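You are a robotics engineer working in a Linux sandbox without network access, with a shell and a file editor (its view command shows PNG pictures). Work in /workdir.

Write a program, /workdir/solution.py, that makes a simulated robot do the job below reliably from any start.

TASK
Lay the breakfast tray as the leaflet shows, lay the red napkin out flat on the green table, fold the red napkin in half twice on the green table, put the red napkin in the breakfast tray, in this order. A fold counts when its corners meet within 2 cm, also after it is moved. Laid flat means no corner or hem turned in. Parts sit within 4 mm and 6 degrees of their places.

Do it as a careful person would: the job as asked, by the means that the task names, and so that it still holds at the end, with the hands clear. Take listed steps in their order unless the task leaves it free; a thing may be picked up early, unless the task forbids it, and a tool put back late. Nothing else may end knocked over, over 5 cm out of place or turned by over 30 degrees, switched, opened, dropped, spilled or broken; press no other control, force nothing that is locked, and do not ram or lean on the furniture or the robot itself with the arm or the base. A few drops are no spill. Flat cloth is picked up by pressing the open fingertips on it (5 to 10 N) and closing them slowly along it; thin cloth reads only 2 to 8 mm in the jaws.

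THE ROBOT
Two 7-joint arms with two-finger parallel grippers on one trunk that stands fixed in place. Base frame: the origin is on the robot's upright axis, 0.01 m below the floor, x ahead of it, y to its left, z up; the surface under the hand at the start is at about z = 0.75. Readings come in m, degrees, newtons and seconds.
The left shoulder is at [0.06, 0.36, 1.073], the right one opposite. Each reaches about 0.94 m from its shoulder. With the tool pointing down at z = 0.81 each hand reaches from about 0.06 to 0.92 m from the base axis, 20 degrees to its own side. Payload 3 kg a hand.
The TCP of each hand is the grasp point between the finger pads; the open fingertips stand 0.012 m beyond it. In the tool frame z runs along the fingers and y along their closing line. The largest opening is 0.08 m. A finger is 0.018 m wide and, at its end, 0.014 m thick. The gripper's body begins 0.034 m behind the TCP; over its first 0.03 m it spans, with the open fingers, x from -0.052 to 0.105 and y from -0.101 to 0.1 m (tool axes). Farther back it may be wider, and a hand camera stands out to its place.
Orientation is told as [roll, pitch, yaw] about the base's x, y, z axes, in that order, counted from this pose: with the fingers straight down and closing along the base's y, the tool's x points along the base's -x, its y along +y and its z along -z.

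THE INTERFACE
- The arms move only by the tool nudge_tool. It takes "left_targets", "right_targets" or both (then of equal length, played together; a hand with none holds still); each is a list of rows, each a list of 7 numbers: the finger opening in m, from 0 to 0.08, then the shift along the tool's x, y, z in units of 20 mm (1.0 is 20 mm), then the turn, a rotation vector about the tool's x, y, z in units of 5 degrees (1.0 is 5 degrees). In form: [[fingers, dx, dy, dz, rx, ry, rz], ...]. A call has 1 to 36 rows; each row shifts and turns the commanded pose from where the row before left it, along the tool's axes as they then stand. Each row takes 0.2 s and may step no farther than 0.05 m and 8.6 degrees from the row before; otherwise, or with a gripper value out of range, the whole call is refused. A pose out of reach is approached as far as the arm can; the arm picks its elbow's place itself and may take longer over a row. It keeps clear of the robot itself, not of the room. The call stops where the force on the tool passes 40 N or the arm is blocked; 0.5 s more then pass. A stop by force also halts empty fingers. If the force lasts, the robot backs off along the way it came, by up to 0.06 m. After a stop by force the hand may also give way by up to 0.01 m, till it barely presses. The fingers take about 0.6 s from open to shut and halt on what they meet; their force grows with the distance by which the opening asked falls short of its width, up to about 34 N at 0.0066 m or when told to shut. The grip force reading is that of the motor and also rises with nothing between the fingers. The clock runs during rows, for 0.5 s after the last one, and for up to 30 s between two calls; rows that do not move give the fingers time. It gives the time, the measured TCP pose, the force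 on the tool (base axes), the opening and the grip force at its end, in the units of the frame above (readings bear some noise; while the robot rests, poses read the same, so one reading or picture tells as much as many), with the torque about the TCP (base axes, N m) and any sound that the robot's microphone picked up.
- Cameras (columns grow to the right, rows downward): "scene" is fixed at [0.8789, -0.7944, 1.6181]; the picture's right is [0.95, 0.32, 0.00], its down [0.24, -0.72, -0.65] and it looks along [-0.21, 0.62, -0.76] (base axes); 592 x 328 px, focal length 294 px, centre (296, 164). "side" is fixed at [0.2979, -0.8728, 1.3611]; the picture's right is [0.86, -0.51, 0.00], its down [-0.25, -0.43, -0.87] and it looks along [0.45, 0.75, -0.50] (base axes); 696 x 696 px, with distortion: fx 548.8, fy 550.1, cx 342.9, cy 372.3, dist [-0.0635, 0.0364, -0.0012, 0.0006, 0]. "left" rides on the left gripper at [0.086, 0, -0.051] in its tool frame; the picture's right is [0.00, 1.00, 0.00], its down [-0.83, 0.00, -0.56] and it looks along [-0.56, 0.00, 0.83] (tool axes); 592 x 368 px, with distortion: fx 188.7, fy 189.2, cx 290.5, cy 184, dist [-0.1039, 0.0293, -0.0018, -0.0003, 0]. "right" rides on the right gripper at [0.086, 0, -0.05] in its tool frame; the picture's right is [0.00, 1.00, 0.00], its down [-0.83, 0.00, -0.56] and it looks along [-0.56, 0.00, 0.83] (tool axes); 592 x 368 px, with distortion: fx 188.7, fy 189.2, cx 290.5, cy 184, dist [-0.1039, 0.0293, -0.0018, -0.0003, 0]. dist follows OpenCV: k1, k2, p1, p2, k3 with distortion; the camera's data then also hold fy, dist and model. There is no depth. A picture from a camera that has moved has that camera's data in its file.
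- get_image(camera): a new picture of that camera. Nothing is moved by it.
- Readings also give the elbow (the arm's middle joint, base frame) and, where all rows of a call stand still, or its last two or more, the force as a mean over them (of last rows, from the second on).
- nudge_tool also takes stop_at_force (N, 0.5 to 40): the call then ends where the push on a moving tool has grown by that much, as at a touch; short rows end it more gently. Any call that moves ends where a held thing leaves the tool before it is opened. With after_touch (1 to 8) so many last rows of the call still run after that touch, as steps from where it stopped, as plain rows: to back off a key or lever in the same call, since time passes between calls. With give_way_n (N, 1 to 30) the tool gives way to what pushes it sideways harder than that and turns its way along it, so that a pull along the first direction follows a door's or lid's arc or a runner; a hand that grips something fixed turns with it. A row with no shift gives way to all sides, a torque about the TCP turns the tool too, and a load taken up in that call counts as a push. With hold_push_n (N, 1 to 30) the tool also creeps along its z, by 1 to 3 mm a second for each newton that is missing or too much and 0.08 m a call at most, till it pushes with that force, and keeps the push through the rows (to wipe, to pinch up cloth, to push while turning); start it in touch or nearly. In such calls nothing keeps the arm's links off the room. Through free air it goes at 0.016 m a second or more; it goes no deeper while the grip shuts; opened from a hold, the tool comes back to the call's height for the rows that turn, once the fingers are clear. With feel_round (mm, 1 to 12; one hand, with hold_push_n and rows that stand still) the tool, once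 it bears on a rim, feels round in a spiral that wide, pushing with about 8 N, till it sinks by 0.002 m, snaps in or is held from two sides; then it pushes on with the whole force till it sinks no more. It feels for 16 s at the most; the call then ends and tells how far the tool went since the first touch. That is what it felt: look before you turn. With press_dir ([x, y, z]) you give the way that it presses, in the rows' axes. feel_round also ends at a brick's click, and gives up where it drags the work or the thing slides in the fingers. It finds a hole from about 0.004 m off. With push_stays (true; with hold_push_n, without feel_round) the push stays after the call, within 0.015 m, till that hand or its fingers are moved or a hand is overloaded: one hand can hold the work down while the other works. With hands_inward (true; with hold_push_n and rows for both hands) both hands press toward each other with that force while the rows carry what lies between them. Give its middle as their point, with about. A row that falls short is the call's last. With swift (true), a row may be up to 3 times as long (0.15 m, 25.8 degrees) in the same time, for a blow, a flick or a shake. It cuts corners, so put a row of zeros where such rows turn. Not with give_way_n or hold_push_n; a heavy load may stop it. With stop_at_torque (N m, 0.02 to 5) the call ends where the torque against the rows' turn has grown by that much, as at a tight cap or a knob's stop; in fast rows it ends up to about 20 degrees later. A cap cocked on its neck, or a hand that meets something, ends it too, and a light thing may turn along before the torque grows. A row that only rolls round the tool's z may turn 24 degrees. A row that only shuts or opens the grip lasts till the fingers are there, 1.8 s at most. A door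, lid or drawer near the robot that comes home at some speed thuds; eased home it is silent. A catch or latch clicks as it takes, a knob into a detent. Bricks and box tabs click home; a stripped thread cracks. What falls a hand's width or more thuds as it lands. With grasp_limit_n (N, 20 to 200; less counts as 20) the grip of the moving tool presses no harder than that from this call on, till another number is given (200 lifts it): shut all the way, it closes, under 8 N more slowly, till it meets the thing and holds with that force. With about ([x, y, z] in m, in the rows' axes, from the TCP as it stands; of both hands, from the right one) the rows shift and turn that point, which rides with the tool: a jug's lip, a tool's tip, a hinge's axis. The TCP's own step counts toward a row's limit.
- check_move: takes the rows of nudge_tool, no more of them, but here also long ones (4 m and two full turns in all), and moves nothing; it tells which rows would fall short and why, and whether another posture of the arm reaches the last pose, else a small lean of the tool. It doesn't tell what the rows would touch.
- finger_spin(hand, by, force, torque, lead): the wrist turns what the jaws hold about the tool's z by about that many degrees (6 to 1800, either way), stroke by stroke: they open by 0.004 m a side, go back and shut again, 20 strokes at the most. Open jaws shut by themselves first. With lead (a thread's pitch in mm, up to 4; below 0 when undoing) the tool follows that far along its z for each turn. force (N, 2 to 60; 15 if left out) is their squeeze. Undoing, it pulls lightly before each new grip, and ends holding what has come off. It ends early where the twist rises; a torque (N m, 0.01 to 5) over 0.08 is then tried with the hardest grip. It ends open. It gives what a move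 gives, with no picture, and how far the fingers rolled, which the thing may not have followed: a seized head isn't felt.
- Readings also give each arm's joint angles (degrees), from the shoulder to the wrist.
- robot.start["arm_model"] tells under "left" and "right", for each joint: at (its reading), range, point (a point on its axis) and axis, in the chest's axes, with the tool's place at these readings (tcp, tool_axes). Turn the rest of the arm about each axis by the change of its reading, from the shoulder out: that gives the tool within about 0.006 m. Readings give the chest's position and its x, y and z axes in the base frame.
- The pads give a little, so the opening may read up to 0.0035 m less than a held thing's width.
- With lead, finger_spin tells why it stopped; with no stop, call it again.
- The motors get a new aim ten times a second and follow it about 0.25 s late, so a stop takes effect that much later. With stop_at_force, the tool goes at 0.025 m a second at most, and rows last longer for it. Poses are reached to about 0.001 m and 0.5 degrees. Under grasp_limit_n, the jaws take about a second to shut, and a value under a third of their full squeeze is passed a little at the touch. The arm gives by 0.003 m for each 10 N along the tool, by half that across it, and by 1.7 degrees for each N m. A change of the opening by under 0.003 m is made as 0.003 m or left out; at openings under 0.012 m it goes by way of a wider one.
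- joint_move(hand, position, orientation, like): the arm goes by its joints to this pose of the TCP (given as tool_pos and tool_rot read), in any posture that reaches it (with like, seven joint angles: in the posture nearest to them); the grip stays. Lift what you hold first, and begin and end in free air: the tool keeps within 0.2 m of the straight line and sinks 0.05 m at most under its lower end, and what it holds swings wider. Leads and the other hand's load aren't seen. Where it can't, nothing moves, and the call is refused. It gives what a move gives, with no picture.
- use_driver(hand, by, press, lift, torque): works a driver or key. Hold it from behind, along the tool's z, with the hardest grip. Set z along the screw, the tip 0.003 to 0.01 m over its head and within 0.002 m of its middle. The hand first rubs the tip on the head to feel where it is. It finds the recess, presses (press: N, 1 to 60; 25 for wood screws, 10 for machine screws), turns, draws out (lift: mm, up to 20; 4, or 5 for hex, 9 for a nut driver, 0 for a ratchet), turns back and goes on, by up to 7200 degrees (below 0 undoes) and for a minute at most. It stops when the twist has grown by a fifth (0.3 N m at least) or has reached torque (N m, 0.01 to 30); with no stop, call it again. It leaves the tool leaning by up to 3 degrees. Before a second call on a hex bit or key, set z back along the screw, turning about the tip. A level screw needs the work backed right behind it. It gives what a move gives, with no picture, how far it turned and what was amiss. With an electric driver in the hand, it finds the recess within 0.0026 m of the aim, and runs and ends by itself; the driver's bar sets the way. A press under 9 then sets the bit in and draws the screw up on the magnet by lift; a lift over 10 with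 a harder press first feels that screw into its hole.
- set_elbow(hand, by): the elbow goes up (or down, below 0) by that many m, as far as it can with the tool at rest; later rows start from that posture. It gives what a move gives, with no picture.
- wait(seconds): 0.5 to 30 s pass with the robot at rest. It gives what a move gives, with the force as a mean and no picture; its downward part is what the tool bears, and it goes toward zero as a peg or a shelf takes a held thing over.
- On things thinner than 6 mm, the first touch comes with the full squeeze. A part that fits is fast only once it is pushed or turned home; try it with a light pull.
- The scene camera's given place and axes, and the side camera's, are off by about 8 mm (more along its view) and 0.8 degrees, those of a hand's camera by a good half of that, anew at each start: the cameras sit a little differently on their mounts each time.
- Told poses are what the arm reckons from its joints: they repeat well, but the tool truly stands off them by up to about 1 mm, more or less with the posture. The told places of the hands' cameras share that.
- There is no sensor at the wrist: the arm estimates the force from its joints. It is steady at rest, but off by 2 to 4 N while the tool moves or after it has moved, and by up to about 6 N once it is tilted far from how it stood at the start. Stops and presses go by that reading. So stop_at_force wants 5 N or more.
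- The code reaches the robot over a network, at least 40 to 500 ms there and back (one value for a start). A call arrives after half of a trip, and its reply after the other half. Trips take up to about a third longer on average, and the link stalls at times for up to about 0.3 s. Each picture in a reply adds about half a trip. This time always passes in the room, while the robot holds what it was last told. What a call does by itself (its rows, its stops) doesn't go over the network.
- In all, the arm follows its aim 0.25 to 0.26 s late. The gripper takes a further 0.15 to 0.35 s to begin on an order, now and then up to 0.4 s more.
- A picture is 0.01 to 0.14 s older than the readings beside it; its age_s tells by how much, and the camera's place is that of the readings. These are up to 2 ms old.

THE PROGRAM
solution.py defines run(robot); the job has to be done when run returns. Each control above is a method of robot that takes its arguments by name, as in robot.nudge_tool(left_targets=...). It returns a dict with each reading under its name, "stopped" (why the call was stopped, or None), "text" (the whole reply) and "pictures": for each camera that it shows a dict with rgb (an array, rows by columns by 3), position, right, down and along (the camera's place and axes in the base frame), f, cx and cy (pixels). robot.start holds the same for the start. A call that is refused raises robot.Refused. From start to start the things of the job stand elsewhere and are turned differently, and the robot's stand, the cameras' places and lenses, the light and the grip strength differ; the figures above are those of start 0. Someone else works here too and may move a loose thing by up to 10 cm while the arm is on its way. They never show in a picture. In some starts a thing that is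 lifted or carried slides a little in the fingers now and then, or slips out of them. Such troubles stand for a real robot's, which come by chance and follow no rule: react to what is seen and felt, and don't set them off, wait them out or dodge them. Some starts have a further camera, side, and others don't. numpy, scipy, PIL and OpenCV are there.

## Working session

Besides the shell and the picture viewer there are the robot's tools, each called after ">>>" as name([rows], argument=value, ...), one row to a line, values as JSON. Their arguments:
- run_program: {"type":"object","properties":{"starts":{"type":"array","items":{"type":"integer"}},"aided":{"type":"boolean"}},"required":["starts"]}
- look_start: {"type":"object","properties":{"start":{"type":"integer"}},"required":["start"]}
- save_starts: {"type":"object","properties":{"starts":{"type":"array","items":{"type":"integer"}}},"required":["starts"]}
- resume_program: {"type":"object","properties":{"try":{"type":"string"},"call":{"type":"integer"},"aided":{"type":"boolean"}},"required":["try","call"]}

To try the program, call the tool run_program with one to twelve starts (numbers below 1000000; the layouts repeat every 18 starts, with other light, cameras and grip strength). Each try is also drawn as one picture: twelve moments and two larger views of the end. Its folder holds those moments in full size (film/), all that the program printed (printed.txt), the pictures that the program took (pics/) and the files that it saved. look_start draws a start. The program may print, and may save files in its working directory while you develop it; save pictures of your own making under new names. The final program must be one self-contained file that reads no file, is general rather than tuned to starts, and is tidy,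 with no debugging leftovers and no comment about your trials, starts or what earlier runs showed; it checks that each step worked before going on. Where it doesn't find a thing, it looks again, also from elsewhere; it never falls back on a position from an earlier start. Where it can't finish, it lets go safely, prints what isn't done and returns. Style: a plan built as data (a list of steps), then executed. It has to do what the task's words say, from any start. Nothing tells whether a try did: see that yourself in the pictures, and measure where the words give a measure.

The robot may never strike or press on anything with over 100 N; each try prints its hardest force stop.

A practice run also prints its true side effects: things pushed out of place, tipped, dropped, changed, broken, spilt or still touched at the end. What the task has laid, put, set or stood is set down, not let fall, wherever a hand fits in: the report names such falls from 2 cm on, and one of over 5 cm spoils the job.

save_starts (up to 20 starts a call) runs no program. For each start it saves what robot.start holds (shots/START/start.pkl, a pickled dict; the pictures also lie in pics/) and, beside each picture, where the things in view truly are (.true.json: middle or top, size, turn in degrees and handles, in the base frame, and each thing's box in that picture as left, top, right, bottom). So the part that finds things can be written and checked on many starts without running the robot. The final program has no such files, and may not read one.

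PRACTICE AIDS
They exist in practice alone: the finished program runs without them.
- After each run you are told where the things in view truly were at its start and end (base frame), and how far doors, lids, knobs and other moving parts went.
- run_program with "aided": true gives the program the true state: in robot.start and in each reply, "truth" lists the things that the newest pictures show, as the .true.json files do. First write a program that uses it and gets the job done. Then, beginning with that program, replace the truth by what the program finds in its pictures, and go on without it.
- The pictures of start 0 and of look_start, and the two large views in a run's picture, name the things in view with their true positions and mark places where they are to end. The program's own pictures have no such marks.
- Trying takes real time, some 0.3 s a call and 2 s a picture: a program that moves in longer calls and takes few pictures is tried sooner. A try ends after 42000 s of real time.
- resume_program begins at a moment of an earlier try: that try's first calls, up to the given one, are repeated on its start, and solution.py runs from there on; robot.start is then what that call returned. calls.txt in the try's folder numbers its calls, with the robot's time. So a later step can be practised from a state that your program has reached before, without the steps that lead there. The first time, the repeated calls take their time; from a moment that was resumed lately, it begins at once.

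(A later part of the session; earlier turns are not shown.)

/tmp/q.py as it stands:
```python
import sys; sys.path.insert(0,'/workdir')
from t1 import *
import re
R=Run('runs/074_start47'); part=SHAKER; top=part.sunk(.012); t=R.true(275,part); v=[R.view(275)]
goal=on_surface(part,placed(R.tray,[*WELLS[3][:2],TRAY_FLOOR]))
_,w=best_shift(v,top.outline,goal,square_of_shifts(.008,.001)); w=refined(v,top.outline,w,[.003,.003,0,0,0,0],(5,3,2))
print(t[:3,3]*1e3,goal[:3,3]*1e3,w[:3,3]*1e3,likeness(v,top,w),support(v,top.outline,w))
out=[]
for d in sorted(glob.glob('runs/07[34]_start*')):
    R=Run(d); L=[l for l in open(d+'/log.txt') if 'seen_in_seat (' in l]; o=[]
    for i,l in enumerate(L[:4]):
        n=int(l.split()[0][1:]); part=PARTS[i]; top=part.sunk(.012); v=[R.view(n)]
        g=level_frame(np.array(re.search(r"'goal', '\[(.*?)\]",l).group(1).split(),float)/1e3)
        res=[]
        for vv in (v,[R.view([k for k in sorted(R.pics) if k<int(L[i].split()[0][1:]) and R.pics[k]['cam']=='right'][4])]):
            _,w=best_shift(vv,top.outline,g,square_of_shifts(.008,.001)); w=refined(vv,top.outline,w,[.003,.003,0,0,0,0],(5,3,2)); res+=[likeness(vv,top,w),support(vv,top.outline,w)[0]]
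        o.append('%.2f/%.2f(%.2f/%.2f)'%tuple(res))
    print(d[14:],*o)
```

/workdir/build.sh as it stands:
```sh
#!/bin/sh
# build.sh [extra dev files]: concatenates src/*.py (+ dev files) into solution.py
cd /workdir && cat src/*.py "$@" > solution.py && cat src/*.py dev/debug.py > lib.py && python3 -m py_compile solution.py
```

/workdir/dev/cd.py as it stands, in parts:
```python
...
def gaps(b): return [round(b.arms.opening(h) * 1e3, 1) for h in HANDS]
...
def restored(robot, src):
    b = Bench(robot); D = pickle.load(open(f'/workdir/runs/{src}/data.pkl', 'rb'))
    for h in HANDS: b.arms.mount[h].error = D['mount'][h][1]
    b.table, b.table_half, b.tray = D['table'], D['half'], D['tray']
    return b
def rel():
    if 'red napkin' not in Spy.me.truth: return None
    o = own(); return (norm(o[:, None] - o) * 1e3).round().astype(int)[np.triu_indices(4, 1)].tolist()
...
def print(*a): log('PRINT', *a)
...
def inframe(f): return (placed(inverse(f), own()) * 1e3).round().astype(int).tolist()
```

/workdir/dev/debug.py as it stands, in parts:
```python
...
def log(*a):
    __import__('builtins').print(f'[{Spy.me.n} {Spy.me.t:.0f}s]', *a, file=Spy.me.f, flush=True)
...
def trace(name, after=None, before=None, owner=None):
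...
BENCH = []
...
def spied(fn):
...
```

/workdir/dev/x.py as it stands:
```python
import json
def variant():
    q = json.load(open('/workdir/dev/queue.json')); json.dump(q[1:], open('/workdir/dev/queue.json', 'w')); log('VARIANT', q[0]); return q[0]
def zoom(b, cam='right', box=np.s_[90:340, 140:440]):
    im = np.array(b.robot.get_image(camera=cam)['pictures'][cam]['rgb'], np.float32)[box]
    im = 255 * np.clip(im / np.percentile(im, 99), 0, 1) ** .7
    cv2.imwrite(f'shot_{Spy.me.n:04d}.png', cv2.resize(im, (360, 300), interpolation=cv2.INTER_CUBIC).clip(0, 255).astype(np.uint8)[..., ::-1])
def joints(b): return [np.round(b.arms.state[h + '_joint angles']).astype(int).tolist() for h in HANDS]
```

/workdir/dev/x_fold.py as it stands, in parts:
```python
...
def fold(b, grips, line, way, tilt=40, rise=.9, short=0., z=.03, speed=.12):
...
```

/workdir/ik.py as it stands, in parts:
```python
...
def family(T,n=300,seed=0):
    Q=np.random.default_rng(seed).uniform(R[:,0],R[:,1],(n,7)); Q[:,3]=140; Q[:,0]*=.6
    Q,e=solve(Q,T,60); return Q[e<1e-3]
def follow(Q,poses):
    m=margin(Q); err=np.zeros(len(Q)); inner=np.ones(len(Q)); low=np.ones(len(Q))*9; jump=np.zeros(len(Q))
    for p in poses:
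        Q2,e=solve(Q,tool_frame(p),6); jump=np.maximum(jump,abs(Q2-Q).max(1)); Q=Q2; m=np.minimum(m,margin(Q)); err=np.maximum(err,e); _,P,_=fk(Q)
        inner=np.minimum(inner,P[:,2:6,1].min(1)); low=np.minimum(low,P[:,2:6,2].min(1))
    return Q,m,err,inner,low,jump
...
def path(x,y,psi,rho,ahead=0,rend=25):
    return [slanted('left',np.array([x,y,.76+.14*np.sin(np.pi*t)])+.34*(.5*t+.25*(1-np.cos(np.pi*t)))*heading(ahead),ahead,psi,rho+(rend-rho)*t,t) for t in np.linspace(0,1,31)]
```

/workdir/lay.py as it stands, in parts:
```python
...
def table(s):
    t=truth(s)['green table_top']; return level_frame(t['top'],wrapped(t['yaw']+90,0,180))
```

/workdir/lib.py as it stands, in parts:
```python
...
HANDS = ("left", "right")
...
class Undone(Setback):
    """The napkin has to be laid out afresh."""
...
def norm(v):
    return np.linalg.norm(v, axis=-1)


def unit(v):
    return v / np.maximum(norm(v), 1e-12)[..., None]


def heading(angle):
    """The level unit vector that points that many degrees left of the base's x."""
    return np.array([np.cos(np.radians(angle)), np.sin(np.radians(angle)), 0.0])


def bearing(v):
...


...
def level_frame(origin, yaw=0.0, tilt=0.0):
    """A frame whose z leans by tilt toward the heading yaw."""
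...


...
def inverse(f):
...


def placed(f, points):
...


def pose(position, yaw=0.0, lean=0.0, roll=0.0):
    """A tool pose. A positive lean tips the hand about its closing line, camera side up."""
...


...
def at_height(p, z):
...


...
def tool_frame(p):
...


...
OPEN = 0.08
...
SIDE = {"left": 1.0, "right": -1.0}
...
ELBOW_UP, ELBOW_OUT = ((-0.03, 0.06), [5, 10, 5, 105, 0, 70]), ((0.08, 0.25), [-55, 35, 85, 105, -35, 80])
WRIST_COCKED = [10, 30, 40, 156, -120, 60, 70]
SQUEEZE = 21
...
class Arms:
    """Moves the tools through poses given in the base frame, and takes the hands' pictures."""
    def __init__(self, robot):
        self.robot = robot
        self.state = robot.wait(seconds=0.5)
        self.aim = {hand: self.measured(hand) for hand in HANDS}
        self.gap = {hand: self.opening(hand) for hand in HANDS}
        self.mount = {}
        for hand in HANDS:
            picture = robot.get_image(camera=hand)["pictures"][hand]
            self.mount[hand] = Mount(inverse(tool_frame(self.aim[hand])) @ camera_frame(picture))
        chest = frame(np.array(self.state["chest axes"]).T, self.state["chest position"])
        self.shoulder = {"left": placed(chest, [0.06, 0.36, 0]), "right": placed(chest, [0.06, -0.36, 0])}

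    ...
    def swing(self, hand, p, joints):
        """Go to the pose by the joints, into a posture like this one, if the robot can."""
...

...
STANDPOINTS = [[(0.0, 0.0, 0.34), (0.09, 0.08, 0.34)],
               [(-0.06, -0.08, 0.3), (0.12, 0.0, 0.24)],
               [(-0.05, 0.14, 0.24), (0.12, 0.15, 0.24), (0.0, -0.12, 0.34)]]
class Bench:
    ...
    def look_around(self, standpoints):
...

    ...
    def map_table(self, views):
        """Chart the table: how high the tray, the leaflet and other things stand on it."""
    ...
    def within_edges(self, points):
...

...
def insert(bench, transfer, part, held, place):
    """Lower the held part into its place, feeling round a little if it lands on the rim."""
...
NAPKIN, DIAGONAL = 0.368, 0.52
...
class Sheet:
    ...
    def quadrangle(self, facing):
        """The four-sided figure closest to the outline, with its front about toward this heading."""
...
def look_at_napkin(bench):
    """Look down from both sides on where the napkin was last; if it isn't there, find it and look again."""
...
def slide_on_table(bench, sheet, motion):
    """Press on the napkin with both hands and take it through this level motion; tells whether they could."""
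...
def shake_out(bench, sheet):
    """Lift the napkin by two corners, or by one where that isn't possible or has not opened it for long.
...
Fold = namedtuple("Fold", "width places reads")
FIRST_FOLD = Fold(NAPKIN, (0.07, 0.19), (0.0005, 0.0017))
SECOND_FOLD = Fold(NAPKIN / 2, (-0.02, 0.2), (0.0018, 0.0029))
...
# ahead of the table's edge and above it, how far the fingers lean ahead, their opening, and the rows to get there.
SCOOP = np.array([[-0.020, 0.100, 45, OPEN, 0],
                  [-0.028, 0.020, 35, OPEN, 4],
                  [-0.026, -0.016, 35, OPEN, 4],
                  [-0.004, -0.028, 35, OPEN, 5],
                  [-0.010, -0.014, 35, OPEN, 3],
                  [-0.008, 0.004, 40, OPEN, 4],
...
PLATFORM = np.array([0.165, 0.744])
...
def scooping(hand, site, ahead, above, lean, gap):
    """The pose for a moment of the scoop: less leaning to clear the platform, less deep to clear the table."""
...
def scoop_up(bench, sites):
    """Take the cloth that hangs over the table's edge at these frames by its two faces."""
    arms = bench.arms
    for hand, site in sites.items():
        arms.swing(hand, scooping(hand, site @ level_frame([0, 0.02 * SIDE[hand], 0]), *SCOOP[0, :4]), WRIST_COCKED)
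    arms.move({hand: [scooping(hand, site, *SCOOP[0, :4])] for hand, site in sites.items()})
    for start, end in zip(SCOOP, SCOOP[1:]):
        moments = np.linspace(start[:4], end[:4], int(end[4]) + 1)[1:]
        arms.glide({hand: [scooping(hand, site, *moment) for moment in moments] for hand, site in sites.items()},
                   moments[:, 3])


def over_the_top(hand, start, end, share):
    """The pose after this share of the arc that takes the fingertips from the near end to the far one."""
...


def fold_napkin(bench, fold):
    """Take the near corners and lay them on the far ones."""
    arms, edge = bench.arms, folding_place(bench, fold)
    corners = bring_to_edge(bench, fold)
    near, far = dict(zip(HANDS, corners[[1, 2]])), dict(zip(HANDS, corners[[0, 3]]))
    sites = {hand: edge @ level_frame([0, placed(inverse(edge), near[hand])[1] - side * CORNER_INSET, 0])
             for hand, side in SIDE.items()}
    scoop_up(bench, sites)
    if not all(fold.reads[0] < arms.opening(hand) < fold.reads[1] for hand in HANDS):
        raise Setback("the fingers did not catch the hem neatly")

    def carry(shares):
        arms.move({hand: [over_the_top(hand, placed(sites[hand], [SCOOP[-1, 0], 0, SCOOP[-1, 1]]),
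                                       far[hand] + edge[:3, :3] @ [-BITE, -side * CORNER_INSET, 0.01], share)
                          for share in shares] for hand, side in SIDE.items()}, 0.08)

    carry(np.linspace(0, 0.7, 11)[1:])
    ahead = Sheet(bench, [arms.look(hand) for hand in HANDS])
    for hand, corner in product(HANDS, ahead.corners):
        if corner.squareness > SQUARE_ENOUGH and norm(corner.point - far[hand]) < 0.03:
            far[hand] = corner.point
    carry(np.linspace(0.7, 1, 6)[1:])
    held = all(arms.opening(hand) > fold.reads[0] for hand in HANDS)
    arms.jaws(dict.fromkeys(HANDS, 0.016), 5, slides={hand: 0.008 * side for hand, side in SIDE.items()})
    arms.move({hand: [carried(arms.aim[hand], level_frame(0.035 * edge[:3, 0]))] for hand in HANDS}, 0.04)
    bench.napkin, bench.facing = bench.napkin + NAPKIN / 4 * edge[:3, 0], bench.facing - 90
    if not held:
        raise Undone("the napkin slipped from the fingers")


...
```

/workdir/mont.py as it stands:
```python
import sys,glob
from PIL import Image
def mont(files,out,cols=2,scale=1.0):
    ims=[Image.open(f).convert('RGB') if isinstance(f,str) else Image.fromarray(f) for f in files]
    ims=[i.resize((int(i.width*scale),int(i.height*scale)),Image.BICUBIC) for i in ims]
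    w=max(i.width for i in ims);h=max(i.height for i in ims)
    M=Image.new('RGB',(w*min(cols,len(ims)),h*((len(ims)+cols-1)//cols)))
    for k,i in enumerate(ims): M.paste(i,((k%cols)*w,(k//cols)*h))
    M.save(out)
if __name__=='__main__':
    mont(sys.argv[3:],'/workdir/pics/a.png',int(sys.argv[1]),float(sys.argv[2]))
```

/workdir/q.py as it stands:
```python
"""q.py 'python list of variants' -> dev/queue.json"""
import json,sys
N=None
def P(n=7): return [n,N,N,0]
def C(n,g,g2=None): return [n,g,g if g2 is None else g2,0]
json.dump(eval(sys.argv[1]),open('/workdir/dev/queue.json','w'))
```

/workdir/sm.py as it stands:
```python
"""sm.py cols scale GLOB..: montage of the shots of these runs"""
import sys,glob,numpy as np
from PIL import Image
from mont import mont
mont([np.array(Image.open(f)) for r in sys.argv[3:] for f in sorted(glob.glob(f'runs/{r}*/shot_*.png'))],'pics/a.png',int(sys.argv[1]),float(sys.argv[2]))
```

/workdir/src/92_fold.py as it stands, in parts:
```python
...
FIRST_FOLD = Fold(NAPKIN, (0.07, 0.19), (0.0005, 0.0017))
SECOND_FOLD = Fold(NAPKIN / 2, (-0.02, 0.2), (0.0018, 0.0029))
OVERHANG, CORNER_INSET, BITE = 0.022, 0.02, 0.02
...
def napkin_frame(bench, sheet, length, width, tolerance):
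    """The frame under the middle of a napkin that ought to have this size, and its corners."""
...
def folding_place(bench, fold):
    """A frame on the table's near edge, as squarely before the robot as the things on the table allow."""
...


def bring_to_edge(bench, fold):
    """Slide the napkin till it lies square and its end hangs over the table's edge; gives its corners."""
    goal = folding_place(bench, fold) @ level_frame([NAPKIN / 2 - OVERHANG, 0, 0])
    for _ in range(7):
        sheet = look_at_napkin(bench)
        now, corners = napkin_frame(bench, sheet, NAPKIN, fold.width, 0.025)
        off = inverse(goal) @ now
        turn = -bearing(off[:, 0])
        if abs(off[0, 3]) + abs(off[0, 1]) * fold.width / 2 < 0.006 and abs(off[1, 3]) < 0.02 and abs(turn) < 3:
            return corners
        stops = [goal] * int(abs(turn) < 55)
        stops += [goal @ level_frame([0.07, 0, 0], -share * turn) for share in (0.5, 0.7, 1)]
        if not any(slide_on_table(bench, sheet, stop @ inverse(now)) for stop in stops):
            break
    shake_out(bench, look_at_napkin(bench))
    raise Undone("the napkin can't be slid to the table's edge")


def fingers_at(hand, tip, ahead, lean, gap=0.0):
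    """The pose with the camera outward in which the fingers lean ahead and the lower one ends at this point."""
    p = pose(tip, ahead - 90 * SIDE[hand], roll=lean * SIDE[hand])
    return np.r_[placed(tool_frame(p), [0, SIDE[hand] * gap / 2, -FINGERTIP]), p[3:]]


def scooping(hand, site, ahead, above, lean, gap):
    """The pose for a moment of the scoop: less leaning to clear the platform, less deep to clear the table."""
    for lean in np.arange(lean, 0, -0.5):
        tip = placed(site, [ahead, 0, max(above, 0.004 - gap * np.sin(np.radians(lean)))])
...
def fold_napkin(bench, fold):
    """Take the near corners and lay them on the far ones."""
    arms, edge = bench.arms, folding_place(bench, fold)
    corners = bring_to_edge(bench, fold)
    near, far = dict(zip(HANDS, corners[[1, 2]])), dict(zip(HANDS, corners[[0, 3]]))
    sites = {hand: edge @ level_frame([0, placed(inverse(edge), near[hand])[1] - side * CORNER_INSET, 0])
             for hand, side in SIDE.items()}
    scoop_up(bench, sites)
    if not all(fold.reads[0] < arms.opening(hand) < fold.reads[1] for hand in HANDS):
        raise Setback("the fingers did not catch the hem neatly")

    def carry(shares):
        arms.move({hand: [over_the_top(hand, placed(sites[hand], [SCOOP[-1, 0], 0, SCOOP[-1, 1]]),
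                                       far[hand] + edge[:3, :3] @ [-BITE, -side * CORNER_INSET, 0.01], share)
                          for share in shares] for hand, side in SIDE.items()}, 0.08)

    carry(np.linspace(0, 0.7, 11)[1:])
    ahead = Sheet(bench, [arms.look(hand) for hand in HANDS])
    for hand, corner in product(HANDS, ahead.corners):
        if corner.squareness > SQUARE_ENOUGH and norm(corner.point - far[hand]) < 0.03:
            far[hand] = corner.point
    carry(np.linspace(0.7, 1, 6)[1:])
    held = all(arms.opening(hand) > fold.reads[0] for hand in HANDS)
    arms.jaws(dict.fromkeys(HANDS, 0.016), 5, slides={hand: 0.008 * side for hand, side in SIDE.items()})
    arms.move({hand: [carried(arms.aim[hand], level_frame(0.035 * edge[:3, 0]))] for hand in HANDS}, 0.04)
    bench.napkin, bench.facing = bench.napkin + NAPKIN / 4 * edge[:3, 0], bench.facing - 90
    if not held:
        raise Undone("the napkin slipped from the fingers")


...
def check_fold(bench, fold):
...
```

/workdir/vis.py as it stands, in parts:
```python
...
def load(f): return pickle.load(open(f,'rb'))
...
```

View /workdir/pics/a.png

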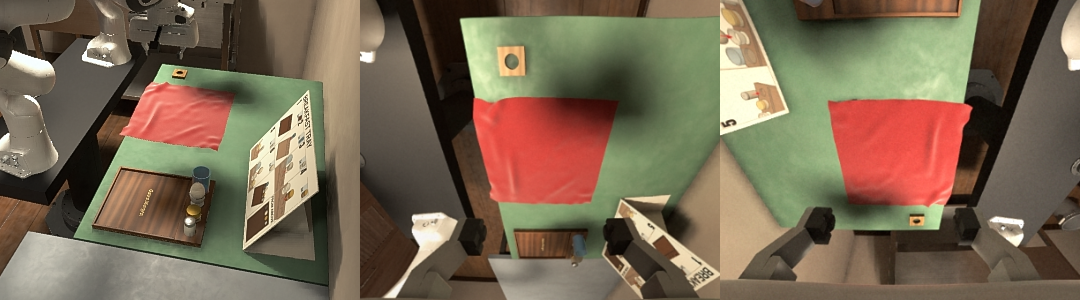

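```bash
cd /workdir && cat > /tmp/e.py <<'E'
import sys; sys.path.insert(0,'/workdir'); from ed import *
F='src/92_fold.py'
fn(F,'bring_to_edge','''def bring_to_edge(bench, fold):
    """Slide the napkin till one end hangs over the table's edge; gives where to take that end, and the far corners.

    The end is measured while it still lies on the table, and later known by the far corners.
    """
    edge, expected = folding_place(bench, fold), None
    for _ in range(8):
        sheet = look_at_napkin(bench)
        middle, corners = napkin_frame(bench, sheet, NAPKIN, fold.width, 0.025)
        near, far = corners[[1, 2]], corners[[0, 3]]
        if expected is not None and (abs((far - expected[1]) @ edge[:3, :2]) < (0.006, 0.02)).all():
            return expected[0] + far - expected[1], far
        along = unit(near[0] - near[1])
        near = sheet.edge[cdist(near + np.outer([-1, 1], CORNER_INSET * along), sheet.edge).argmin(axis=1)]
        end = level_frame(at_height(near.mean(axis=0), bench.top), bearing(near[0] - near[1]) - 90)
        out, turn = edge @ level_frame([-OVERHANG, 0, 0]) @ inverse(end), bearing((inverse(middle) @ edge)[:, 0])
        if abs(turn) < 25 and bench.within_edges(corners).min() > 0.008 and slide_on_table(bench, sheet, out):
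            expected = placed(out, [near, far])
            continue
        expected = None
        stops = (edge @ level_frame([NAPKIN / 2 + 0.04 + abs(left) / 1000, 0, 0], -left)
                 for left in np.array([0, 0.45, 0.7, 1]) * turn if abs(turn - left) < 55)
        if not any(slide_on_table(bench, sheet, stop @ inverse(middle)) for stop in stops):
            break
    shake_out(bench, look_at_napkin(bench))
    raise Undone("the napkin can't be slid to the table's edge")
''')
sub(F,'''    corners = bring_to_edge(bench, fold)
    near, far = dict(zip(HANDS, corners[[1, 2]])), dict(zip(HANDS, corners[[0, 3]]))
''','''    near, far = (dict(zip(HANDS, points)) for points in bring_to_edge(bench, fold))
''')
E
python3 /tmp/e.py
cat > dev/ft.py <<'E'
CUR = [FIRST_FOLD]
def EF(b): return folding_place(b, CUR[0])
def mm(f, p): return (placed(inverse(f), p)[..., :2] * 1e3).round().astype(int).tolist()
trace('slide_on_table', lambda r, b, s, m: ('T0', r, round(bearing(m[:, 0])), inframe(EF(b)), rel()))
trace('bring_to_edge', lambda r, b, f: ('T1', mm(EF(b), r), inframe(EF(b)), rel(), EF(b)[:3, 3].round(3).tolist()), lambda b, f: CUR.__setitem__(0, f))
PICS = [(5, 8)]
def pair(b, off=0):
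    for c in HANDS: zoom(b, c, np.s_[190:315, int(215 - off * SIDE[c]):int(365 - off * SIDE[c])])
_glide = Arms.glide
def _glide2(a, paths, g):
    _glide(a, paths, g); b = BENCH[-1]; _glide2.k += 1
    if _glide2.k in PICS[0] or g[-1] == 0:
        pair(b, g[-1] * 1e3); log('T2', _glide2.k, 'r%d' % a.aim['left'][3], inframe(EF(b)), gaps(b), joints(b) if g[-1] == 0 else '')
Arms.glide = _glide2
trace('scoop_up', None, lambda b, s: setattr(_glide2, 'k', 0))
_jaws = Arms.jaws
def _jaws2(a, g, *x, **k):
    b = BENCH[-1]
    if g.get('left') == .016: pair(b); log('T3', inframe(EF(b)), gaps(b), [mm(EF(b), a.aim[h][:3]) for h in HANDS])
    _jaws(a, g, *x, **k)
Arms.jaws = _jaws2
def _folded(r, b, f): pair(b, 60); return 'T4', inframe(EF(b)), rel()
trace('fold_napkin', _folded)
_judge = judge_fold
def judge_fold(b, sheet, fold):
    ok = False
    try: _judge(b, sheet, fold); ok = True
    finally:
        q = sheet.quadrangle(b.facing + 90); log('T5 CHECK', 1 + (fold.width < NAPKIN), ok, (q.sides * 1e3).round().astype(int), round(q.stray * 1e3), (q.bluntness * 1e3).round().astype(int), mm(EF(b), q.corners), rel())
E
cat > dev/e20.py <<'E'
def run(robot):
    P = variant(); b = restored(robot, P.get('src', '034_start7')); a = b.arms
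    b.map_table(b.look_around(STANDPOINTS[0])); b.facing = bearing(b.table[:, 0])
    for f in FIRST_FOLD, SECOND_FOLD:
        fold_napkin(b, f); check_fold(b, f)
run = spied(run)
E
cat > ex.sh <<'E'
#!/bin/sh
for r in "$@"; do grep -hE "VARIANT|[ '][FT][0-9][ ']|Error|Setback|SETBACK|passed its|leant|CANNOT|  ! " runs/${r}_*/log.txt | sed -E "s/^\[([0-9]*) [0-9]*s\]/\1/; s/[,']//g; s/ [a-z_]* \(T/ T/" | cut -c1-${W:-230}; done
E
./build.sh dev/debug.py dev/cd.py dev/x.py dev/ft.py dev/e20.py; python3 q.py "[dict()]"
```

```text
(no output)
```

>>> resume_program(try="034_start7", call=305, aided=true)

```text
start 7: the program ran to its end; ended at 672 s after 43 calls; force stops 0; side effects: red napkin is still touched; picture: runs/132_start7/film.png
truly, at the start (base frame, m): blue juice glass middle [0.682, 0.247, 0.79], turned -34.0 degrees; white egg cup middle [0.599, 0.129, 0.775], turned 44.0 degrees; small honey jar middle [0.743, 0.006, 0.772], turned -94.0 degrees; salt shaker middle [0.455, 0.145, 0.781], turned -88.0 degrees; white egg middle [0.517, 0.248, 0.768], turned 46.0 degrees; red napkin middle [0.606, -0.141, 0.769], its own corners [[0.62, -0.041, 0.756], [0.515, -0.115, 0.753], [0.532, -0.257, 0.749], [0.705, -0.144, 0.749]], 31% lying open; green table top [0.658, -0.129, 0.749], turned -88.0 degrees; breakfast tray top [0.488, -0.461, 0.755], turned -88.0 degrees; egg rest middle [0.391, 0.27, 0.756], turned -88.0 degrees; breakfast tray middle [0.522, -0.46, 0.758], turned -88.0 degrees
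truly, at the end (base frame, m): blue juice glass middle [0.638, -0.375, 0.796], turned -35.0 degrees; white egg cup middle [0.641, -0.434, 0.781], turned -61.0 degrees; small honey jar middle [0.644, -0.491, 0.778], turned -49.0 degrees; salt shaker middle [0.646, -0.544, 0.787], turned -43.0 degrees; white egg middle [0.641, -0.434, 0.819], turned -148.0 degrees; red napkin middle [0.464, 0.015, 0.751], its own corners [[0.308, -0.168, 0.782], [0.293, 0.182, 0.775], [0.637, 0.211, 0.749], [0.654, -0.158, 0.749]], 93% lying open; green table top [0.658, -0.129, 0.749], turned -88.0 degrees; breakfast tray top [0.488, -0.462, 0.755], turned -88.0 degrees; egg rest middle [0.391, 0.27, 0.756], turned -88.0 degrees; breakfast tray middle [0.522, -0.46, 0.758], turned -88.0 degrees
*k)
             ~~^^^^^^^^^
  File "solution.py", line 2195, in fold_napkin
    raise Setback("the fingers did not catch the hem neatly")
<run_path>.Setback: the fingers did not catch the hem neatly
```

```bash
cd /workdir && ./ex.sh 132; python3 sm.py 4 .8 132
```

```text
0 VARIANT {}
25 T0 True 2 [[-22 -165 0] [-13 187 -10] [343 198 0] [346 -171 0]] [352 515 368 356 507 369])
28 T1 [[[-21 159] [-21 -160]] [[340 198] [346 -168]]] [[-22 -165 0] [-13 187 -10] [343 198 0] [346 -171 0]] [352 515 368 356 507 369] [0.302 0.0 0.749])
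37 T2 5 r40 [[-16 -168 14] [-10 177 0] [343 198 0] [346 -171 0]] [79.8 80.0] 
42 T2 8 r25 [[0 -168 33] [-2 182 26] [343 198 0] [346 -171 0]] [1.8 1.8] [[-94 -17 138 155 -124 9 82] [17 13 20 158 -121 21 63]]
42 SETBACK in fold_napkin the fingers did not catch the hem neatly
    raise Setback("the fingers did not catch the hem neatly")
<run_path>.Setback: the fingers did not catch the hem neatly
```

View /workdir/pics/a.png

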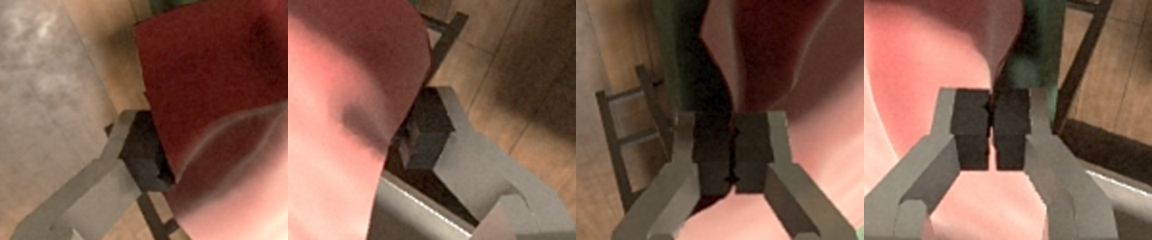

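```bash
cd /workdir && tail -18 runs/132_start7/calls.txt; python3 - <<'E'
import pickle,numpy as np
D=pickle.load(open('runs/132_start7/data.pkl','rb'))
for n,r in D['joints']:
    if 28<=n<=36 or n>37 and n<41: print(n,*[np.round(r[h+'_joint angles']).astype(int).tolist() for h in ('left','right')],r['left_tool_pos'],r['left_tool_rot'],r['left_elbow'])
E
```

```text
330 647.0 s nudge_tool
331 649.3 s nudge_tool
332 649.4 s get_image
333 649.6 s get_image
334 653.8 s joint_move
335 656.2 s nudge_tool
336 657.6 s nudge_tool
337 659.0 s nudge_tool
338 660.6 s nudge_tool
339 661.9 s nudge_tool
340 663.3 s nudge_tool
341 663.5 s get_image
342 663.6 s get_image
343 666.4 s nudge_tool
344 668.9 s nudge_tool
345 671.2 s nudge_tool
346 671.3 s get_image
347 671.5 s get_image
29 [-95, 42, 127, 135, -34, 76, -38] [22, -19, 24, 172, -112, 24, 61] [0.4556, 0.2036, 1.107] [0.1, 0.1, -87.7] [0.112, 0.5382, 1.342]
30 [-105, 17, 155, 172, -102, 42, 54] [23, -17, 25, 170, -108, 25, 60] [0.2962, 0.1389, 0.8837] [45.2, 0.0, -88.0] [0.0879, 0.391, 1.397]
31 [-93, -8, 141, 162, -117, 24, 76] [20, 7, 23, 162, -123, 29, 71] [0.294, 0.1395, 0.8004] [34.9, -0.3, -87.6] [0.1172, 0.2559, 1.377]
32 [-94, -19, 146, 157, -126, 22, 92] [21, 16, 23, 160, -128, 35, 76] [0.2963, 0.139, 0.7645] [34.9, -0.3, -87.7] [0.118, 0.1959, 1.3499]
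33 [-98, -24, 147, 153, -131, 21, 96] [19, 20, 21, 156, -131, 36, 76] [0.3181, 0.1408, 0.7522] [34.9, -0.2, -87.7] [0.13, 0.1782, 1.3349]
34 [-95, -20, 144, 156, -128, 21, 92] [20, 16, 22, 158, -129, 34, 74] [0.3127, 0.1396, 0.7659] [34.9, -0.2, -87.7] [0.1231, 0.194, 1.3469]
35 [-90, -14, 140, 160, -121, 28, 85] [21, 11, 23, 161, -127, 38, 75] [0.3105, 0.1401, 0.7874] [40.0, 0.3, -87.8] [0.1112, 0.2209, 1.3639]
38 [-91, -17, 142, 158, -123, 22, 89] [21, 14, 23, 160, -127, 34, 75] [0.2938, 0.1387, 0.772] [35.0, 0.0, -87.7] [0.1129, 0.204, 1.3551]
39 [-93, -17, 140, 157, -125, 16, 87] [19, 13, 22, 159, -125, 28, 71] [0.2946, 0.1392, 0.7759] [30.2, -0.2, -87.8] [0.12, 0.2111, 1.357]
40 [-94, -17, 138, 155, -124, 9, 82] [17, 13, 20, 158, -121, 21, 63] [0.2997, 0.1395, 0.7809] [25.1, 0.1, -87.9] [0.1269, 0.213, 1.3569]
```

```bash
cd /workdir && cat > /tmp/a.py <<'E'
import sys; sys.path.insert(0,'/workdir')
from ik import *
print(R.tolist())
D=pickle.load(open('runs/132_start7/data.pkl','rb')); J=dict(D['joints'])
for h in HANDS:
    s=SIDE[h]; ps=[np.r_[J[n][h+'_tool_pos'],J[n][h+'_tool_rot']]*[1,s,1,s,1,s] for n in (29,30,31,32,33,34,35,38,39,40)]
    Q=np.array([J[29][h+'_joint angles']])
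    for n,a,b in zip((30,31,32,33,34,35,38,39,40),ps,ps[1:]):
        Q=follow(Q,np.linspace(a,b,20))[0]; print(h,n,Q.round().astype(int).tolist(),np.round(J[n][h+'_joint angles']).astype(int).tolist())
E
OMP_NUM_THREADS=1 python3 /tmp/a.py; grep -h "j" runs/130_start7/log.txt | head -3 | cut -c1-300; python3 - <<'E'
import pickle,numpy as np
D=pickle.load(open('/workdir/runs/124_start7/data.pkl','rb'))
for n,r in D['joints']:
    print(n,*[np.round(r[h+'_joint angles']).astype(int).tolist() for h in ('left','right')],r['left_tool_pos'],r['left_tool_rot'],r['left_elbow'])
E
```

```text
[[-164.0, 164.0], [-99.0, 99.0], [-164.0, 164.0], [6.0, 174.0], [-164.0, 164.0], [-33.0, 179.0], [-209.0, 119.0]]
left 30 [[-101, 18, 152, 172, -102, 43, 54]] [-105, 17, 155, 172, -102, 42, 54]
left 31 [[-101, -7, 149, 163, -117, 26, 75]] [-93, -8, 141, 162, -117, 24, 76]
left 32 [[-102, -17, 153, 158, -125, 25, 89]] [-94, -19, 146, 157, -126, 22, 92]
left 33 [[-105, -22, 153, 154, -130, 23, 92]] [-98, -24, 147, 153, -131, 21, 96]
left 34 [[-104, -18, 151, 156, -126, 23, 88]] [-95, -20, 144, 156, -128, 21, 92]
left 35 [[-100, -12, 150, 160, -121, 30, 82]] [-90, -14, 140, 160, -121, 28, 85]
left 38 [[-101, -15, 152, 159, -122, 25, 86]] [-91, -17, 142, 158, -123, 22, 89]
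left 39 [[-103, -14, 150, 158, -123, 19, 83]] [-93, -17, 140, 157, -125, 16, 87]
left 40 [[-105, -14, 147, 156, -121, 12, 77]] [-94, -17, 138, 155, -124, 9, 82]
right 30 [[23, -17, 25, 170, -108, 25, 60]] [23, -17, 25, 170, -108, 25, 60]
right 31 [[20, 7, 23, 162, -123, 29, 71]] [20, 7, 23, 162, -123, 29, 71]
right 32 [[21, 16, 23, 160, -128, 35, 76]] [21, 16, 23, 160, -128, 35, 76]
right 33 [[19, 20, 21, 156, -131, 36, 76]] [19, 20, 21, 156, -131, 36, 76]
right 34 [[20, 16, 22, 158, -129, 34, 75]] [20, 16, 22, 158, -129, 34, 74]
right 35 [[21, 11, 23, 161, -127, 38, 75]] [21, 11, 23, 161, -127, 38, 75]
right 38 [[21, 14, 23, 160, -127, 34, 75]] [21, 14, 23, 160, -127, 34, 75]
right 39 [[19, 13, 22, 159, -125, 28, 71]] [19, 13, 22, 159, -125, 28, 71]
right 40 [[18, 13, 19, 158, -121, 21, 63]] [17, 13, 20, 158, -121, 21, 63]
1 [-72, 62, 118, 130, -51, 91, -22] [-71, 65, 117, 128, -54, 94, -27] [0.4635, 0.1824, 1.1076] [-0.2, -0.1, -87.7] [0.2122, 0.5849, 1.254]
4 [-66, 65, 94, 149, -74, 71, -17] [-67, 69, 94, 149, -76, 74, -21] [0.4027, 0.1499, 0.898] [0.1, 0.2, -98.0] [0.249, 0.5878, 1.209]
5 [36, -11, 22, 166, -103, 30, 57] [-67, 69, 94, 149, -76, 74, -21] [0.2855, 0.083, 0.8849] [45.0, 0.1, -97.7] [0.0519, 0.3278, 1.3979]
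6 [36, -11, 22, 166, -102, 30, 57] [35, -15, 17, 169, -116, 26, 60] [0.2855, 0.0828, 0.8848] [45.0, 0.2, -97.7] [0.053, 0.327, 1.398]
8 [37, 21, 22, 154, -121, 48, 76] [37, 19, 18, 158, -131, 46, 80] [0.2957, 0.0608, 0.7659] [45.1, 0.1, -97.7] [0.1879, 0.2251, 1.3422]
9 [35, 22, 21, 152, -123, 46, 75] [35, 20, 17, 155, -133, 45, 79] [0.3155, 0.0578, 0.7633] [44.9, 0.2, -97.7] [0.1979, 0.2261, 1.3368]
12 [35, 16, 22, 155, -120, 43, 73] [35, 14, 18, 158, -130, 41, 76] [0.3111, 0.0589, 0.7899] [45.1, -0.3, -97.8] [0.174, 0.243, 1.356]
15 [37, 21, 23, 155, -121, 48, 77] [37, 19, 19, 159, -130, 48, 81] [0.2863, 0.0619, 0.7645] [45.2, -0.1, -98.0] [0.186, 0.2228, 1.3409]
19 [14, 5, 22, 140, 5, 31, -57] [20, 4, 14, 141, 6, 32, -64] [0.4595, 0.0658, 0.9101] [0.1, -5.7, -88.0] [0.156, 0.305, 1.3801]
22 [0, 53, 28, 90, -13, 59, -48] [19, 49, 6, 88, 6, 60, -63] [0.628, 0.0737, 0.7719] [-20.0, -0.1, -77.9] [0.3552, 0.3191, 1.206]
25 [-3, 52, 32, 93, -16, 58, -45] [19, 47, 6, 91, 6, 59, -62] [0.6148, 0.0709, 0.7767] [-20.0, 0.0, -77.9] [0.3541, 0.3299, 1.2131]
27 [-2, 56, 31, 84, -16, 63, -47] [18, 52, 6, 81, 6, 64, -63] [0.6487, 0.0788, 0.7767] [-20.1, 0.0, -77.9] [0.363, 0.3251, 1.1911]
30 [-17, 12, 42, 122, -10, 50, -58] [18, 10, 6, 121, -1, 50, -65] [0.5696, 0.1282, 0.9771] [-0.2, 0.0, -89.7] [0.193, 0.3421, 1.3708]
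```

```bash
cd /workdir && cat > /tmp/e.py <<'E'
import sys; sys.path.insert(0,'/workdir'); from ed import *
F='src/92_fold.py'
sub(F,'''    sites = {hand: edge @ level_frame([0, placed(inverse(edge), near[hand])[1] - side * CORNER_INSET, 0])
             for hand, side in SIDE.items()}
''','''    sites = {hand: edge @ level_frame([0, placed(inverse(edge), near[hand])[1], 0]) for hand in HANDS}
''')
sub(F,'(0.0005, 0.0017)','(0.001, 0.0029)')
sub(F,'''    for hand, site in sites.items():
        arms.swing(hand, scooping(hand, site @ level_frame([0, 0.02 * SIDE[hand], 0]), *SCOOP[0, :4]), WRIST_COCKED)
''','''    for hand in HANDS:
        arms.swing(hand, arms.aim[hand], WRIST_COCKED)
''')
sub(F,'[[-0.020, 0.100, 45, OPEN, 0],','[[0.060, 0.080, 35, OPEN, 0],')
sub('src/50_arms.py','WRIST_COCKED = [10, 30, 40, 156, -120, 60, 70]','WRIST_COCKED = [-60, 30, 90, 130, -30, 70]')
E
python3 /tmp/e.py; cat > t30.py <<'E'
"""offline kinematics of the edge fold for all known tables"""
import sys; sys.path.insert(0,'/workdir')
from ik import *
import lib
T=pickle.load(open('/tmp/tables.pkl','rb'))
class B: pass
LOW=np.array([[60,80,25,80,0],[-28,20,25,80,4],[-26,-15,14,80,4],[-6,-15,14,80,4],[-5,4,26,80,4],[-5,6,22,30,10],[1,14,25,14,6],[12,22,25,0,6]])*[.001,.001,1,.001,1]
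def poses(b,fold,h,S):
    E=folding_place(b,fold); s=SIDE[h]; site=E@level_frame([0,s*(fold.width/2-.02),0]); yaw=bearing(E[:,0])
    look=pose(np.r_[np.clip(placed(E,[.17,0,0])[:2],(.4,-.13),(.66,.16)),E[2,3]+.36]+.19*s*heading(yaw+90),yaw-90*s)
    P=list(np.linspace(look,scooping(h,site,*S[0,:4]),12))
    for a,c in zip(S,S[1:]): P+=[scooping(h,site,*m) for m in np.linspace(a[:4],c[:4],4)[1:]]
    P+=[over_the_top(h,placed(site,[S[-1,0],0,S[-1,1]]),placed(site,[.36,0,.012]),t) for t in np.linspace(0,1,40)]
    return np.array(P)*[1,s,1,s,1,s]
if __name__=='__main__':
  S=LOW if sys.argv[1]=='low' else SCOOP
  if sys.argv[1]=='low': lib.PLATFORM[:]=0
  for st in (28,70,55,41,46,7,64,69,3,20,65,36,13):
    b=B(); b.table,b.table_half=T[st][:2]
    for fold in FIRST_FOLD,SECOND_FOLD:
      for h in HANDS:
        P=poses(b,fold,h,S); F=family(tool_frame(P[0]),200); out=[]
        if not len(F): print(st,h,'no look'); continue
        Q=np.array([F[norm(F[:,:6]-l).argmin()] for l in (ELBOW_UP[1],[-60,30,90,130,-30,70],[-65,60,110,130,-50,85],[-60,85,110,130,-70,100])])
        m=np.full(4,99.);e=np.zeros(4);j=np.zeros(4);inn=np.ones(4);j6=np.full(4,99.)
        for k,p in enumerate(P):
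            Q,m1,e1,i1,_,j1=follow(Q,[p]); m=np.minimum(m,m1);e=np.maximum(e,e1);inn=np.minimum(inn,i1);j6=np.minimum(j6,Q[:,5]); j=np.maximum(j,j1*(k>14))
        print(st,int(fold.width*1e3),h[0],P[20,:2].round(2),' | '.join('m%d e%d in%d j6 %d jmp%d'%x for x in zip(m,e*1e3,inn*100,j6,j)))
E
./build.sh; OMP_NUM_THREADS=1 python3 t30.py low
```

```text
28 368 l [0.25 0.02] m17 e0 in6 j6 18 jmp6 | m0 e0 in4 j6 -8 jmp11 | m20 e0 in7 j6 52 jmp3 | m3 e0 in8 j6 81 jmp3
28 368 r [0.24 0.31] m0 e44 in8 j6 -33 jmp20 | m0 e61 in21 j6 -33 jmp39 | m0 e61 in21 j6 -33 jmp39 | m0 e61 in21 j6 -33 jmp39
28 184 l [ 0.24 -0.06] m26 e0 in-1 j6 26 jmp5 | m3 e0 in-3 j6 1 jmp9 | m26 e0 in0 j6 54 jmp3 | m3 e0 in0 j6 80 jmp2
28 184 r [0.24 0.21] m0 e16 in12 j6 4 jmp11 | m0 e16 in16 j6 8 jmp17 | m0 e16 in16 j6 8 jmp17 | m0 e16 in16 j6 8 jmp17
70 368 l [0.32 0.11] m13 e0 in15 j6 8 jmp11 | m13 e0 in15 j6 21 jmp7 | m10 e0 in16 j6 52 jmp4 | m8 e0 in16 j6 72 jmp3
70 368 r [0.29 0.21] m0 e5 in22 j6 3 jmp29 | m0 e0 in25 j6 24 jmp8 | m0 e0 in25 j6 24 jmp8 | m0 e0 in25 j6 24 jmp8
70 184 l [0.31 0.03] m19 e0 in7 j6 15 jmp8 | m23 e0 in8 j6 24 jmp5 | m21 e0 in8 j6 52 jmp3 | m9 e0 in8 j6 73 jmp3
70 184 r [0.3  0.11] m4 e0 in11 j6 -20 jmp9 | m0 e208 in8 j6 -33 jmp18 | m11 e0 in16 j6 57 jmp3 | m7 e0 in17 j6 77 jmp3
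55 368 l [0.28 0.11] m3 e3 in14 j6 -14 jmp23 | m6 e1 in9 j6 -26 jmp10 | m10 e0 in14 j6 53 jmp4 | m7 e0 in16 j6 80 jmp3
55 368 r [0.34 0.21] m0 e33 in13 j6 -33 jmp18 | m5 e0 in21 j6 17 jmp10 | m1 e0 in21 j6 54 jmp5 | m0 e0 in21 j6 66 jmp5
55 184 l [0.29 0.03] m15 e0 in6 j6 19 jmp6 | m20 e0 in6 j6 29 jmp5 | m21 e0 in6 j6 53 jmp3 | m8 e0 in7 j6 78 jmp3
55 184 r [0.32 0.11] m12 e0 in11 j6 4 jmp9 | m0 e0 in6 j6 -33 jmp12 | m10 e0 in12 j6 52 jmp4 | m5 e0 in12 j6 76 jmp4
41 368 l [0.4  0.15] m20 e0 in13 j6 2 jmp19 | m19 e0 in14 j6 18 jmp8 | m15 e0 in15 j6 47 jmp5 | m7 e0 in15 j6 69 jmp4
41 368 r [0.33 0.17] m1 e0 in9 j6 -27 jmp8 | m9 e0 in21 j6 35 jmp5 | m7 e0 in22 j6 56 jmp3 | m1 e0 in23 j6 82 jmp3
41 184 l [0.38 0.06] m27 e0 in4 j6 7 jmp12 | m25 e0 in6 j6 24 jmp6 | m19 e0 in6 j6 49 jmp4 | m7 e0 in6 j6 70 jmp3
41 184 r [0.35 0.08] m16 e0 in12 j6 16 jmp7 | m21 e0 in12 j6 37 jmp4 | m20 e0 in12 j6 55 jmp3 | m3 e0 in13 j6 82 jmp2
46 368 l [0.25 0.17] m0 e26 in11 j6 -33 jmp47 | m0 e0 in21 j6 27 jmp8 | m0 e0 in21 j6 31 jmp7 | m0 e0 in21 j6 31 jmp7
46 368 r [0.24 0.16] m0 e20 in13 j6 -28 jmp46 | m1 e0 in19 j6 19 jmp9 | m0 e0 in20 j6 36 jmp7 | m0 e0 in20 j6 36 jmp7
46 184 l [0.25 0.07] m3 e0 in13 j6 -15 jmp11 | m12 e0 in11 j6 25 jmp6 | m11 e0 in12 j6 52 jmp4 | m7 e0 in13 j6 79 jmp3
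46 184 r [0.24 0.07] m4 e0 in14 j6 -13 jmp11 | m9 e0 in8 j6 -23 jmp9 | m12 e0 in11 j6 52 jmp4 | m8 e0 in12 j6 78 jmp3
7 368 l [0.33 0.17] m0 e0 in9 j6 -32 jmp8 | m8 e0 in21 j6 18 jmp8 | m4 e0 in23 j6 55 jmp4 | m1 e0 in24 j6 79 jmp3
7 368 r [0.34 0.16] m0 e0 in10 j6 -33 jmp12 | m9 e0 in21 j6 21 jmp8 | m6 e0 in22 j6 53 jmp4 | m3 e0 in22 j6 77 jmp4
7 184 l [0.33 0.07] m15 e0 in12 j6 13 jmp8 | m4 e1 in10 j6 -14 jmp13 | m17 e0 in13 j6 54 jmp3 | m5 e0 in14 j6 80 jmp2
7 184 r [0.33 0.07] m17 e0 in12 j6 13 jmp9 | m19 e0 in13 j6 21 jmp6 | m17 e0 in13 j6 52 jmp3 | m7 e0 in13 j6 77 jmp3
64 368 l [0.5  0.16] m0 e166 in9 j6 -33 jmp24 | m12 e0 in18 j6 22 jmp10 | m5 e0 in18 j6 57 jmp11 | m0 e0 in18 j6 76 jmp11
64 368 r [0.49 0.17] m13 e1 in18 j6 -19 jmp23 | m19 e0 in22 j6 26 jmp6 | m9 e0 in22 j6 57 jmp4 | m1 e0 in22 j6 76 jmp4
64 184 l [0.5  0.07] m14 e26 in9 j6 -18 jmp20 | m12 e26 in10 j6 29 jmp10 | m7 e27 in10 j6 59 jmp11 | m0 e28 in10 j6 78 jmp11
64 184 r [0.49 0.08] m15 e9 in12 j6 -4 jmp21 | m11 e10 in12 j6 33 jmp10 | m6 e10 in13 j6 58 jmp11 | m0 e11 in13 j6 77 jmp11
69 368 l [0.32 0.17] m0 e15 in11 j6 -33 jmp19 | m5 e0 in21 j6 20 jmp8 | m1 e0 in21 j6 55 jmp4 | m0 e0 in21 j6 69 jmp4
69 368 r [0.29 0.15] m0 e2 in10 j6 -28 jmp22 | m6 e0 in19 j6 20 jmp8 | m3 e0 in20 j6 57 jmp4 | m0 e0 in21 j6 80 jmp3
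69 184 l [0.31 0.07] m13 e2 in11 j6 9 jmp6 | m16 e1 in11 j6 16 jmp7 | m14 e0 in11 j6 51 jmp4 | m7 e0 in11 j6 77 jmp3
69 184 r [0.29 0.07] m10 e0 in10 j6 -9 jmp13 | m16 e0 in11 j6 28 jmp6 | m15 e0 in11 j6 55 jmp3 | m5 e0 in13 j6 81 jmp3
3 368 l [0.27 0.16] m0 e13 in14 j6 -30 jmp41 | m2 e0 in20 j6 25 jmp8 | m0 e0 in21 j6 55 jmp4 | m0 e0 in21 j6 55 jmp4
3 368 r [0.28 0.16] m0 e13 in10 j6 -33 jmp19 | m1 e6 in19 j6 1 jmp29 | m0 e0 in22 j6 54 jmp4 | m0 e0 in22 j6 54 jmp4
3 184 l [0.27 0.07] m6 e0 in8 j6 -12 jmp11 | m14 e1 in11 j6 26 jmp6 | m14 e0 in12 j6 54 jmp4 | m7 e0 in13 j6 80 jmp3
3 184 r [0.28 0.07] m5 e0 in6 j6 -17 jmp11 | m8 e0 in7 j6 -6 jmp16 | m12 e0 in13 j6 53 jmp4 | m6 e0 in14 j6 79 jmp2
20 368 l [0.28 0.16] m0 e1 in10 j6 -31 jmp20 | m4 e0 in19 j6 20 jmp9 | m2 e0 in20 j6 59 jmp4 | m0 e0 in21 j6 78 jmp3
20 368 r [0.34 0.16] m0 e8 in12 j6 -33 jmp19 | m9 e0 in17 j6 15 jmp10 | m5 e0 in18 j6 53 jmp4 | m2 e0 in18 j6 74 jmp4
20 184 l [0.3  0.07] m10 e0 in12 j6 -6 jmp12 | m13 e0 in12 j6 -6 jmp12 | m16 e0 in11 j6 56 jmp3 | m4 e0 in12 j6 83 jmp3
20 184 r [0.32 0.07] m16 e0 in8 j6 10 jmp9 | m0 e0 in4 j6 -24 jmp12 | m15 e0 in9 j6 52 jmp4 | m8 e0 in9 j6 74 jmp3
65 368 l [0.27 0.2 ] m0 e34 in11 j6 -33 jmp42 | m0 e0 in23 j6 20 jmp9 | m0 e0 in23 j6 20 jmp9 | m0 e0 in23 j6 20 jmp9
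65 368 r [0.31 0.13] m0 e0 in9 j6 -33 jmp11 | m10 e0 in16 j6 20 jmp8 | m7 e0 in16 j6 53 jmp4 | m5 e0 in16 j6 73 jmp3
65 184 l [0.29 0.07] m9 e0 in10 j6 12 jmp5 | m16 e0 in10 j6 27 jmp5 | m16 e0 in11 j6 54 jmp3 | m4 e0 in12 j6 81 jmp3
65 184 r [0.3  0.07] m13 e0 in11 j6 8 jmp6 | m16 e0 in11 j6 21 jmp6 | m14 e0 in11 j6 50 jmp4 | m6 e0 in11 j6 76 jmp3
36 368 l [0.44 0.26] m17 e1 in28 j6 -4 jmp28 | m20 e0 in30 j6 10 jmp12 | m14 e0 in31 j6 50 jmp5 | m1 e0 in31 j6 72 jmp4
36 368 r [0.45 0.07] m30 e0 in10 j6 4 jmp13 | m20 e0 in12 j6 33 jmp5 | m15 e0 in12 j6 49 jmp4 | m5 e0 in12 j6 72 jmp3
36 184 l [0.44 0.08] m32 e0 in12 j6 5 jmp13 | m22 e0 in13 j6 30 jmp6 | m15 e0 in13 j6 52 jmp4 | m1 e0 in14 j6 78 jmp3
36 184 r [0.45 0.07] m30 e0 in10 j6 4 jmp13 | m21 e0 in12 j6 30 jmp6 | m14 e0 in12 j6 50 jmp4 | m1 e0 in12 j6 78 jmp3
13 368 l [0.39 0.27] m0 e22 in16 j6 -33 jmp17 | m6 e0 in34 j6 35 jmp6 | m3 e0 in35 j6 58 jmp5 | m1 e0 in35 j6 73 jmp5
13 368 r [0.41 0.05] m30 e0 in7 j6 8 jmp11 | m24 e0 in9 j6 32 jmp5 | m18 e0 in9 j6 49 jmp4 | m7 e0 in9 j6 71 jmp3
13 184 l [0.4  0.09] m24 e0 in14 j6 14 jmp9 | m24 e0 in15 j6 29 jmp5 | m21 e0 in15 j6 54 jmp3 | m5 e0 in16 j6 77 jmp3
13 184 r [0.41 0.05] m30 e0 in7 j6 9 jmp11 | m25 e0 in8 j6 29 jmp5 | m17 e0 in9 j6 50 jmp4 | m8 e0 in9 j6 69 jmp3
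```

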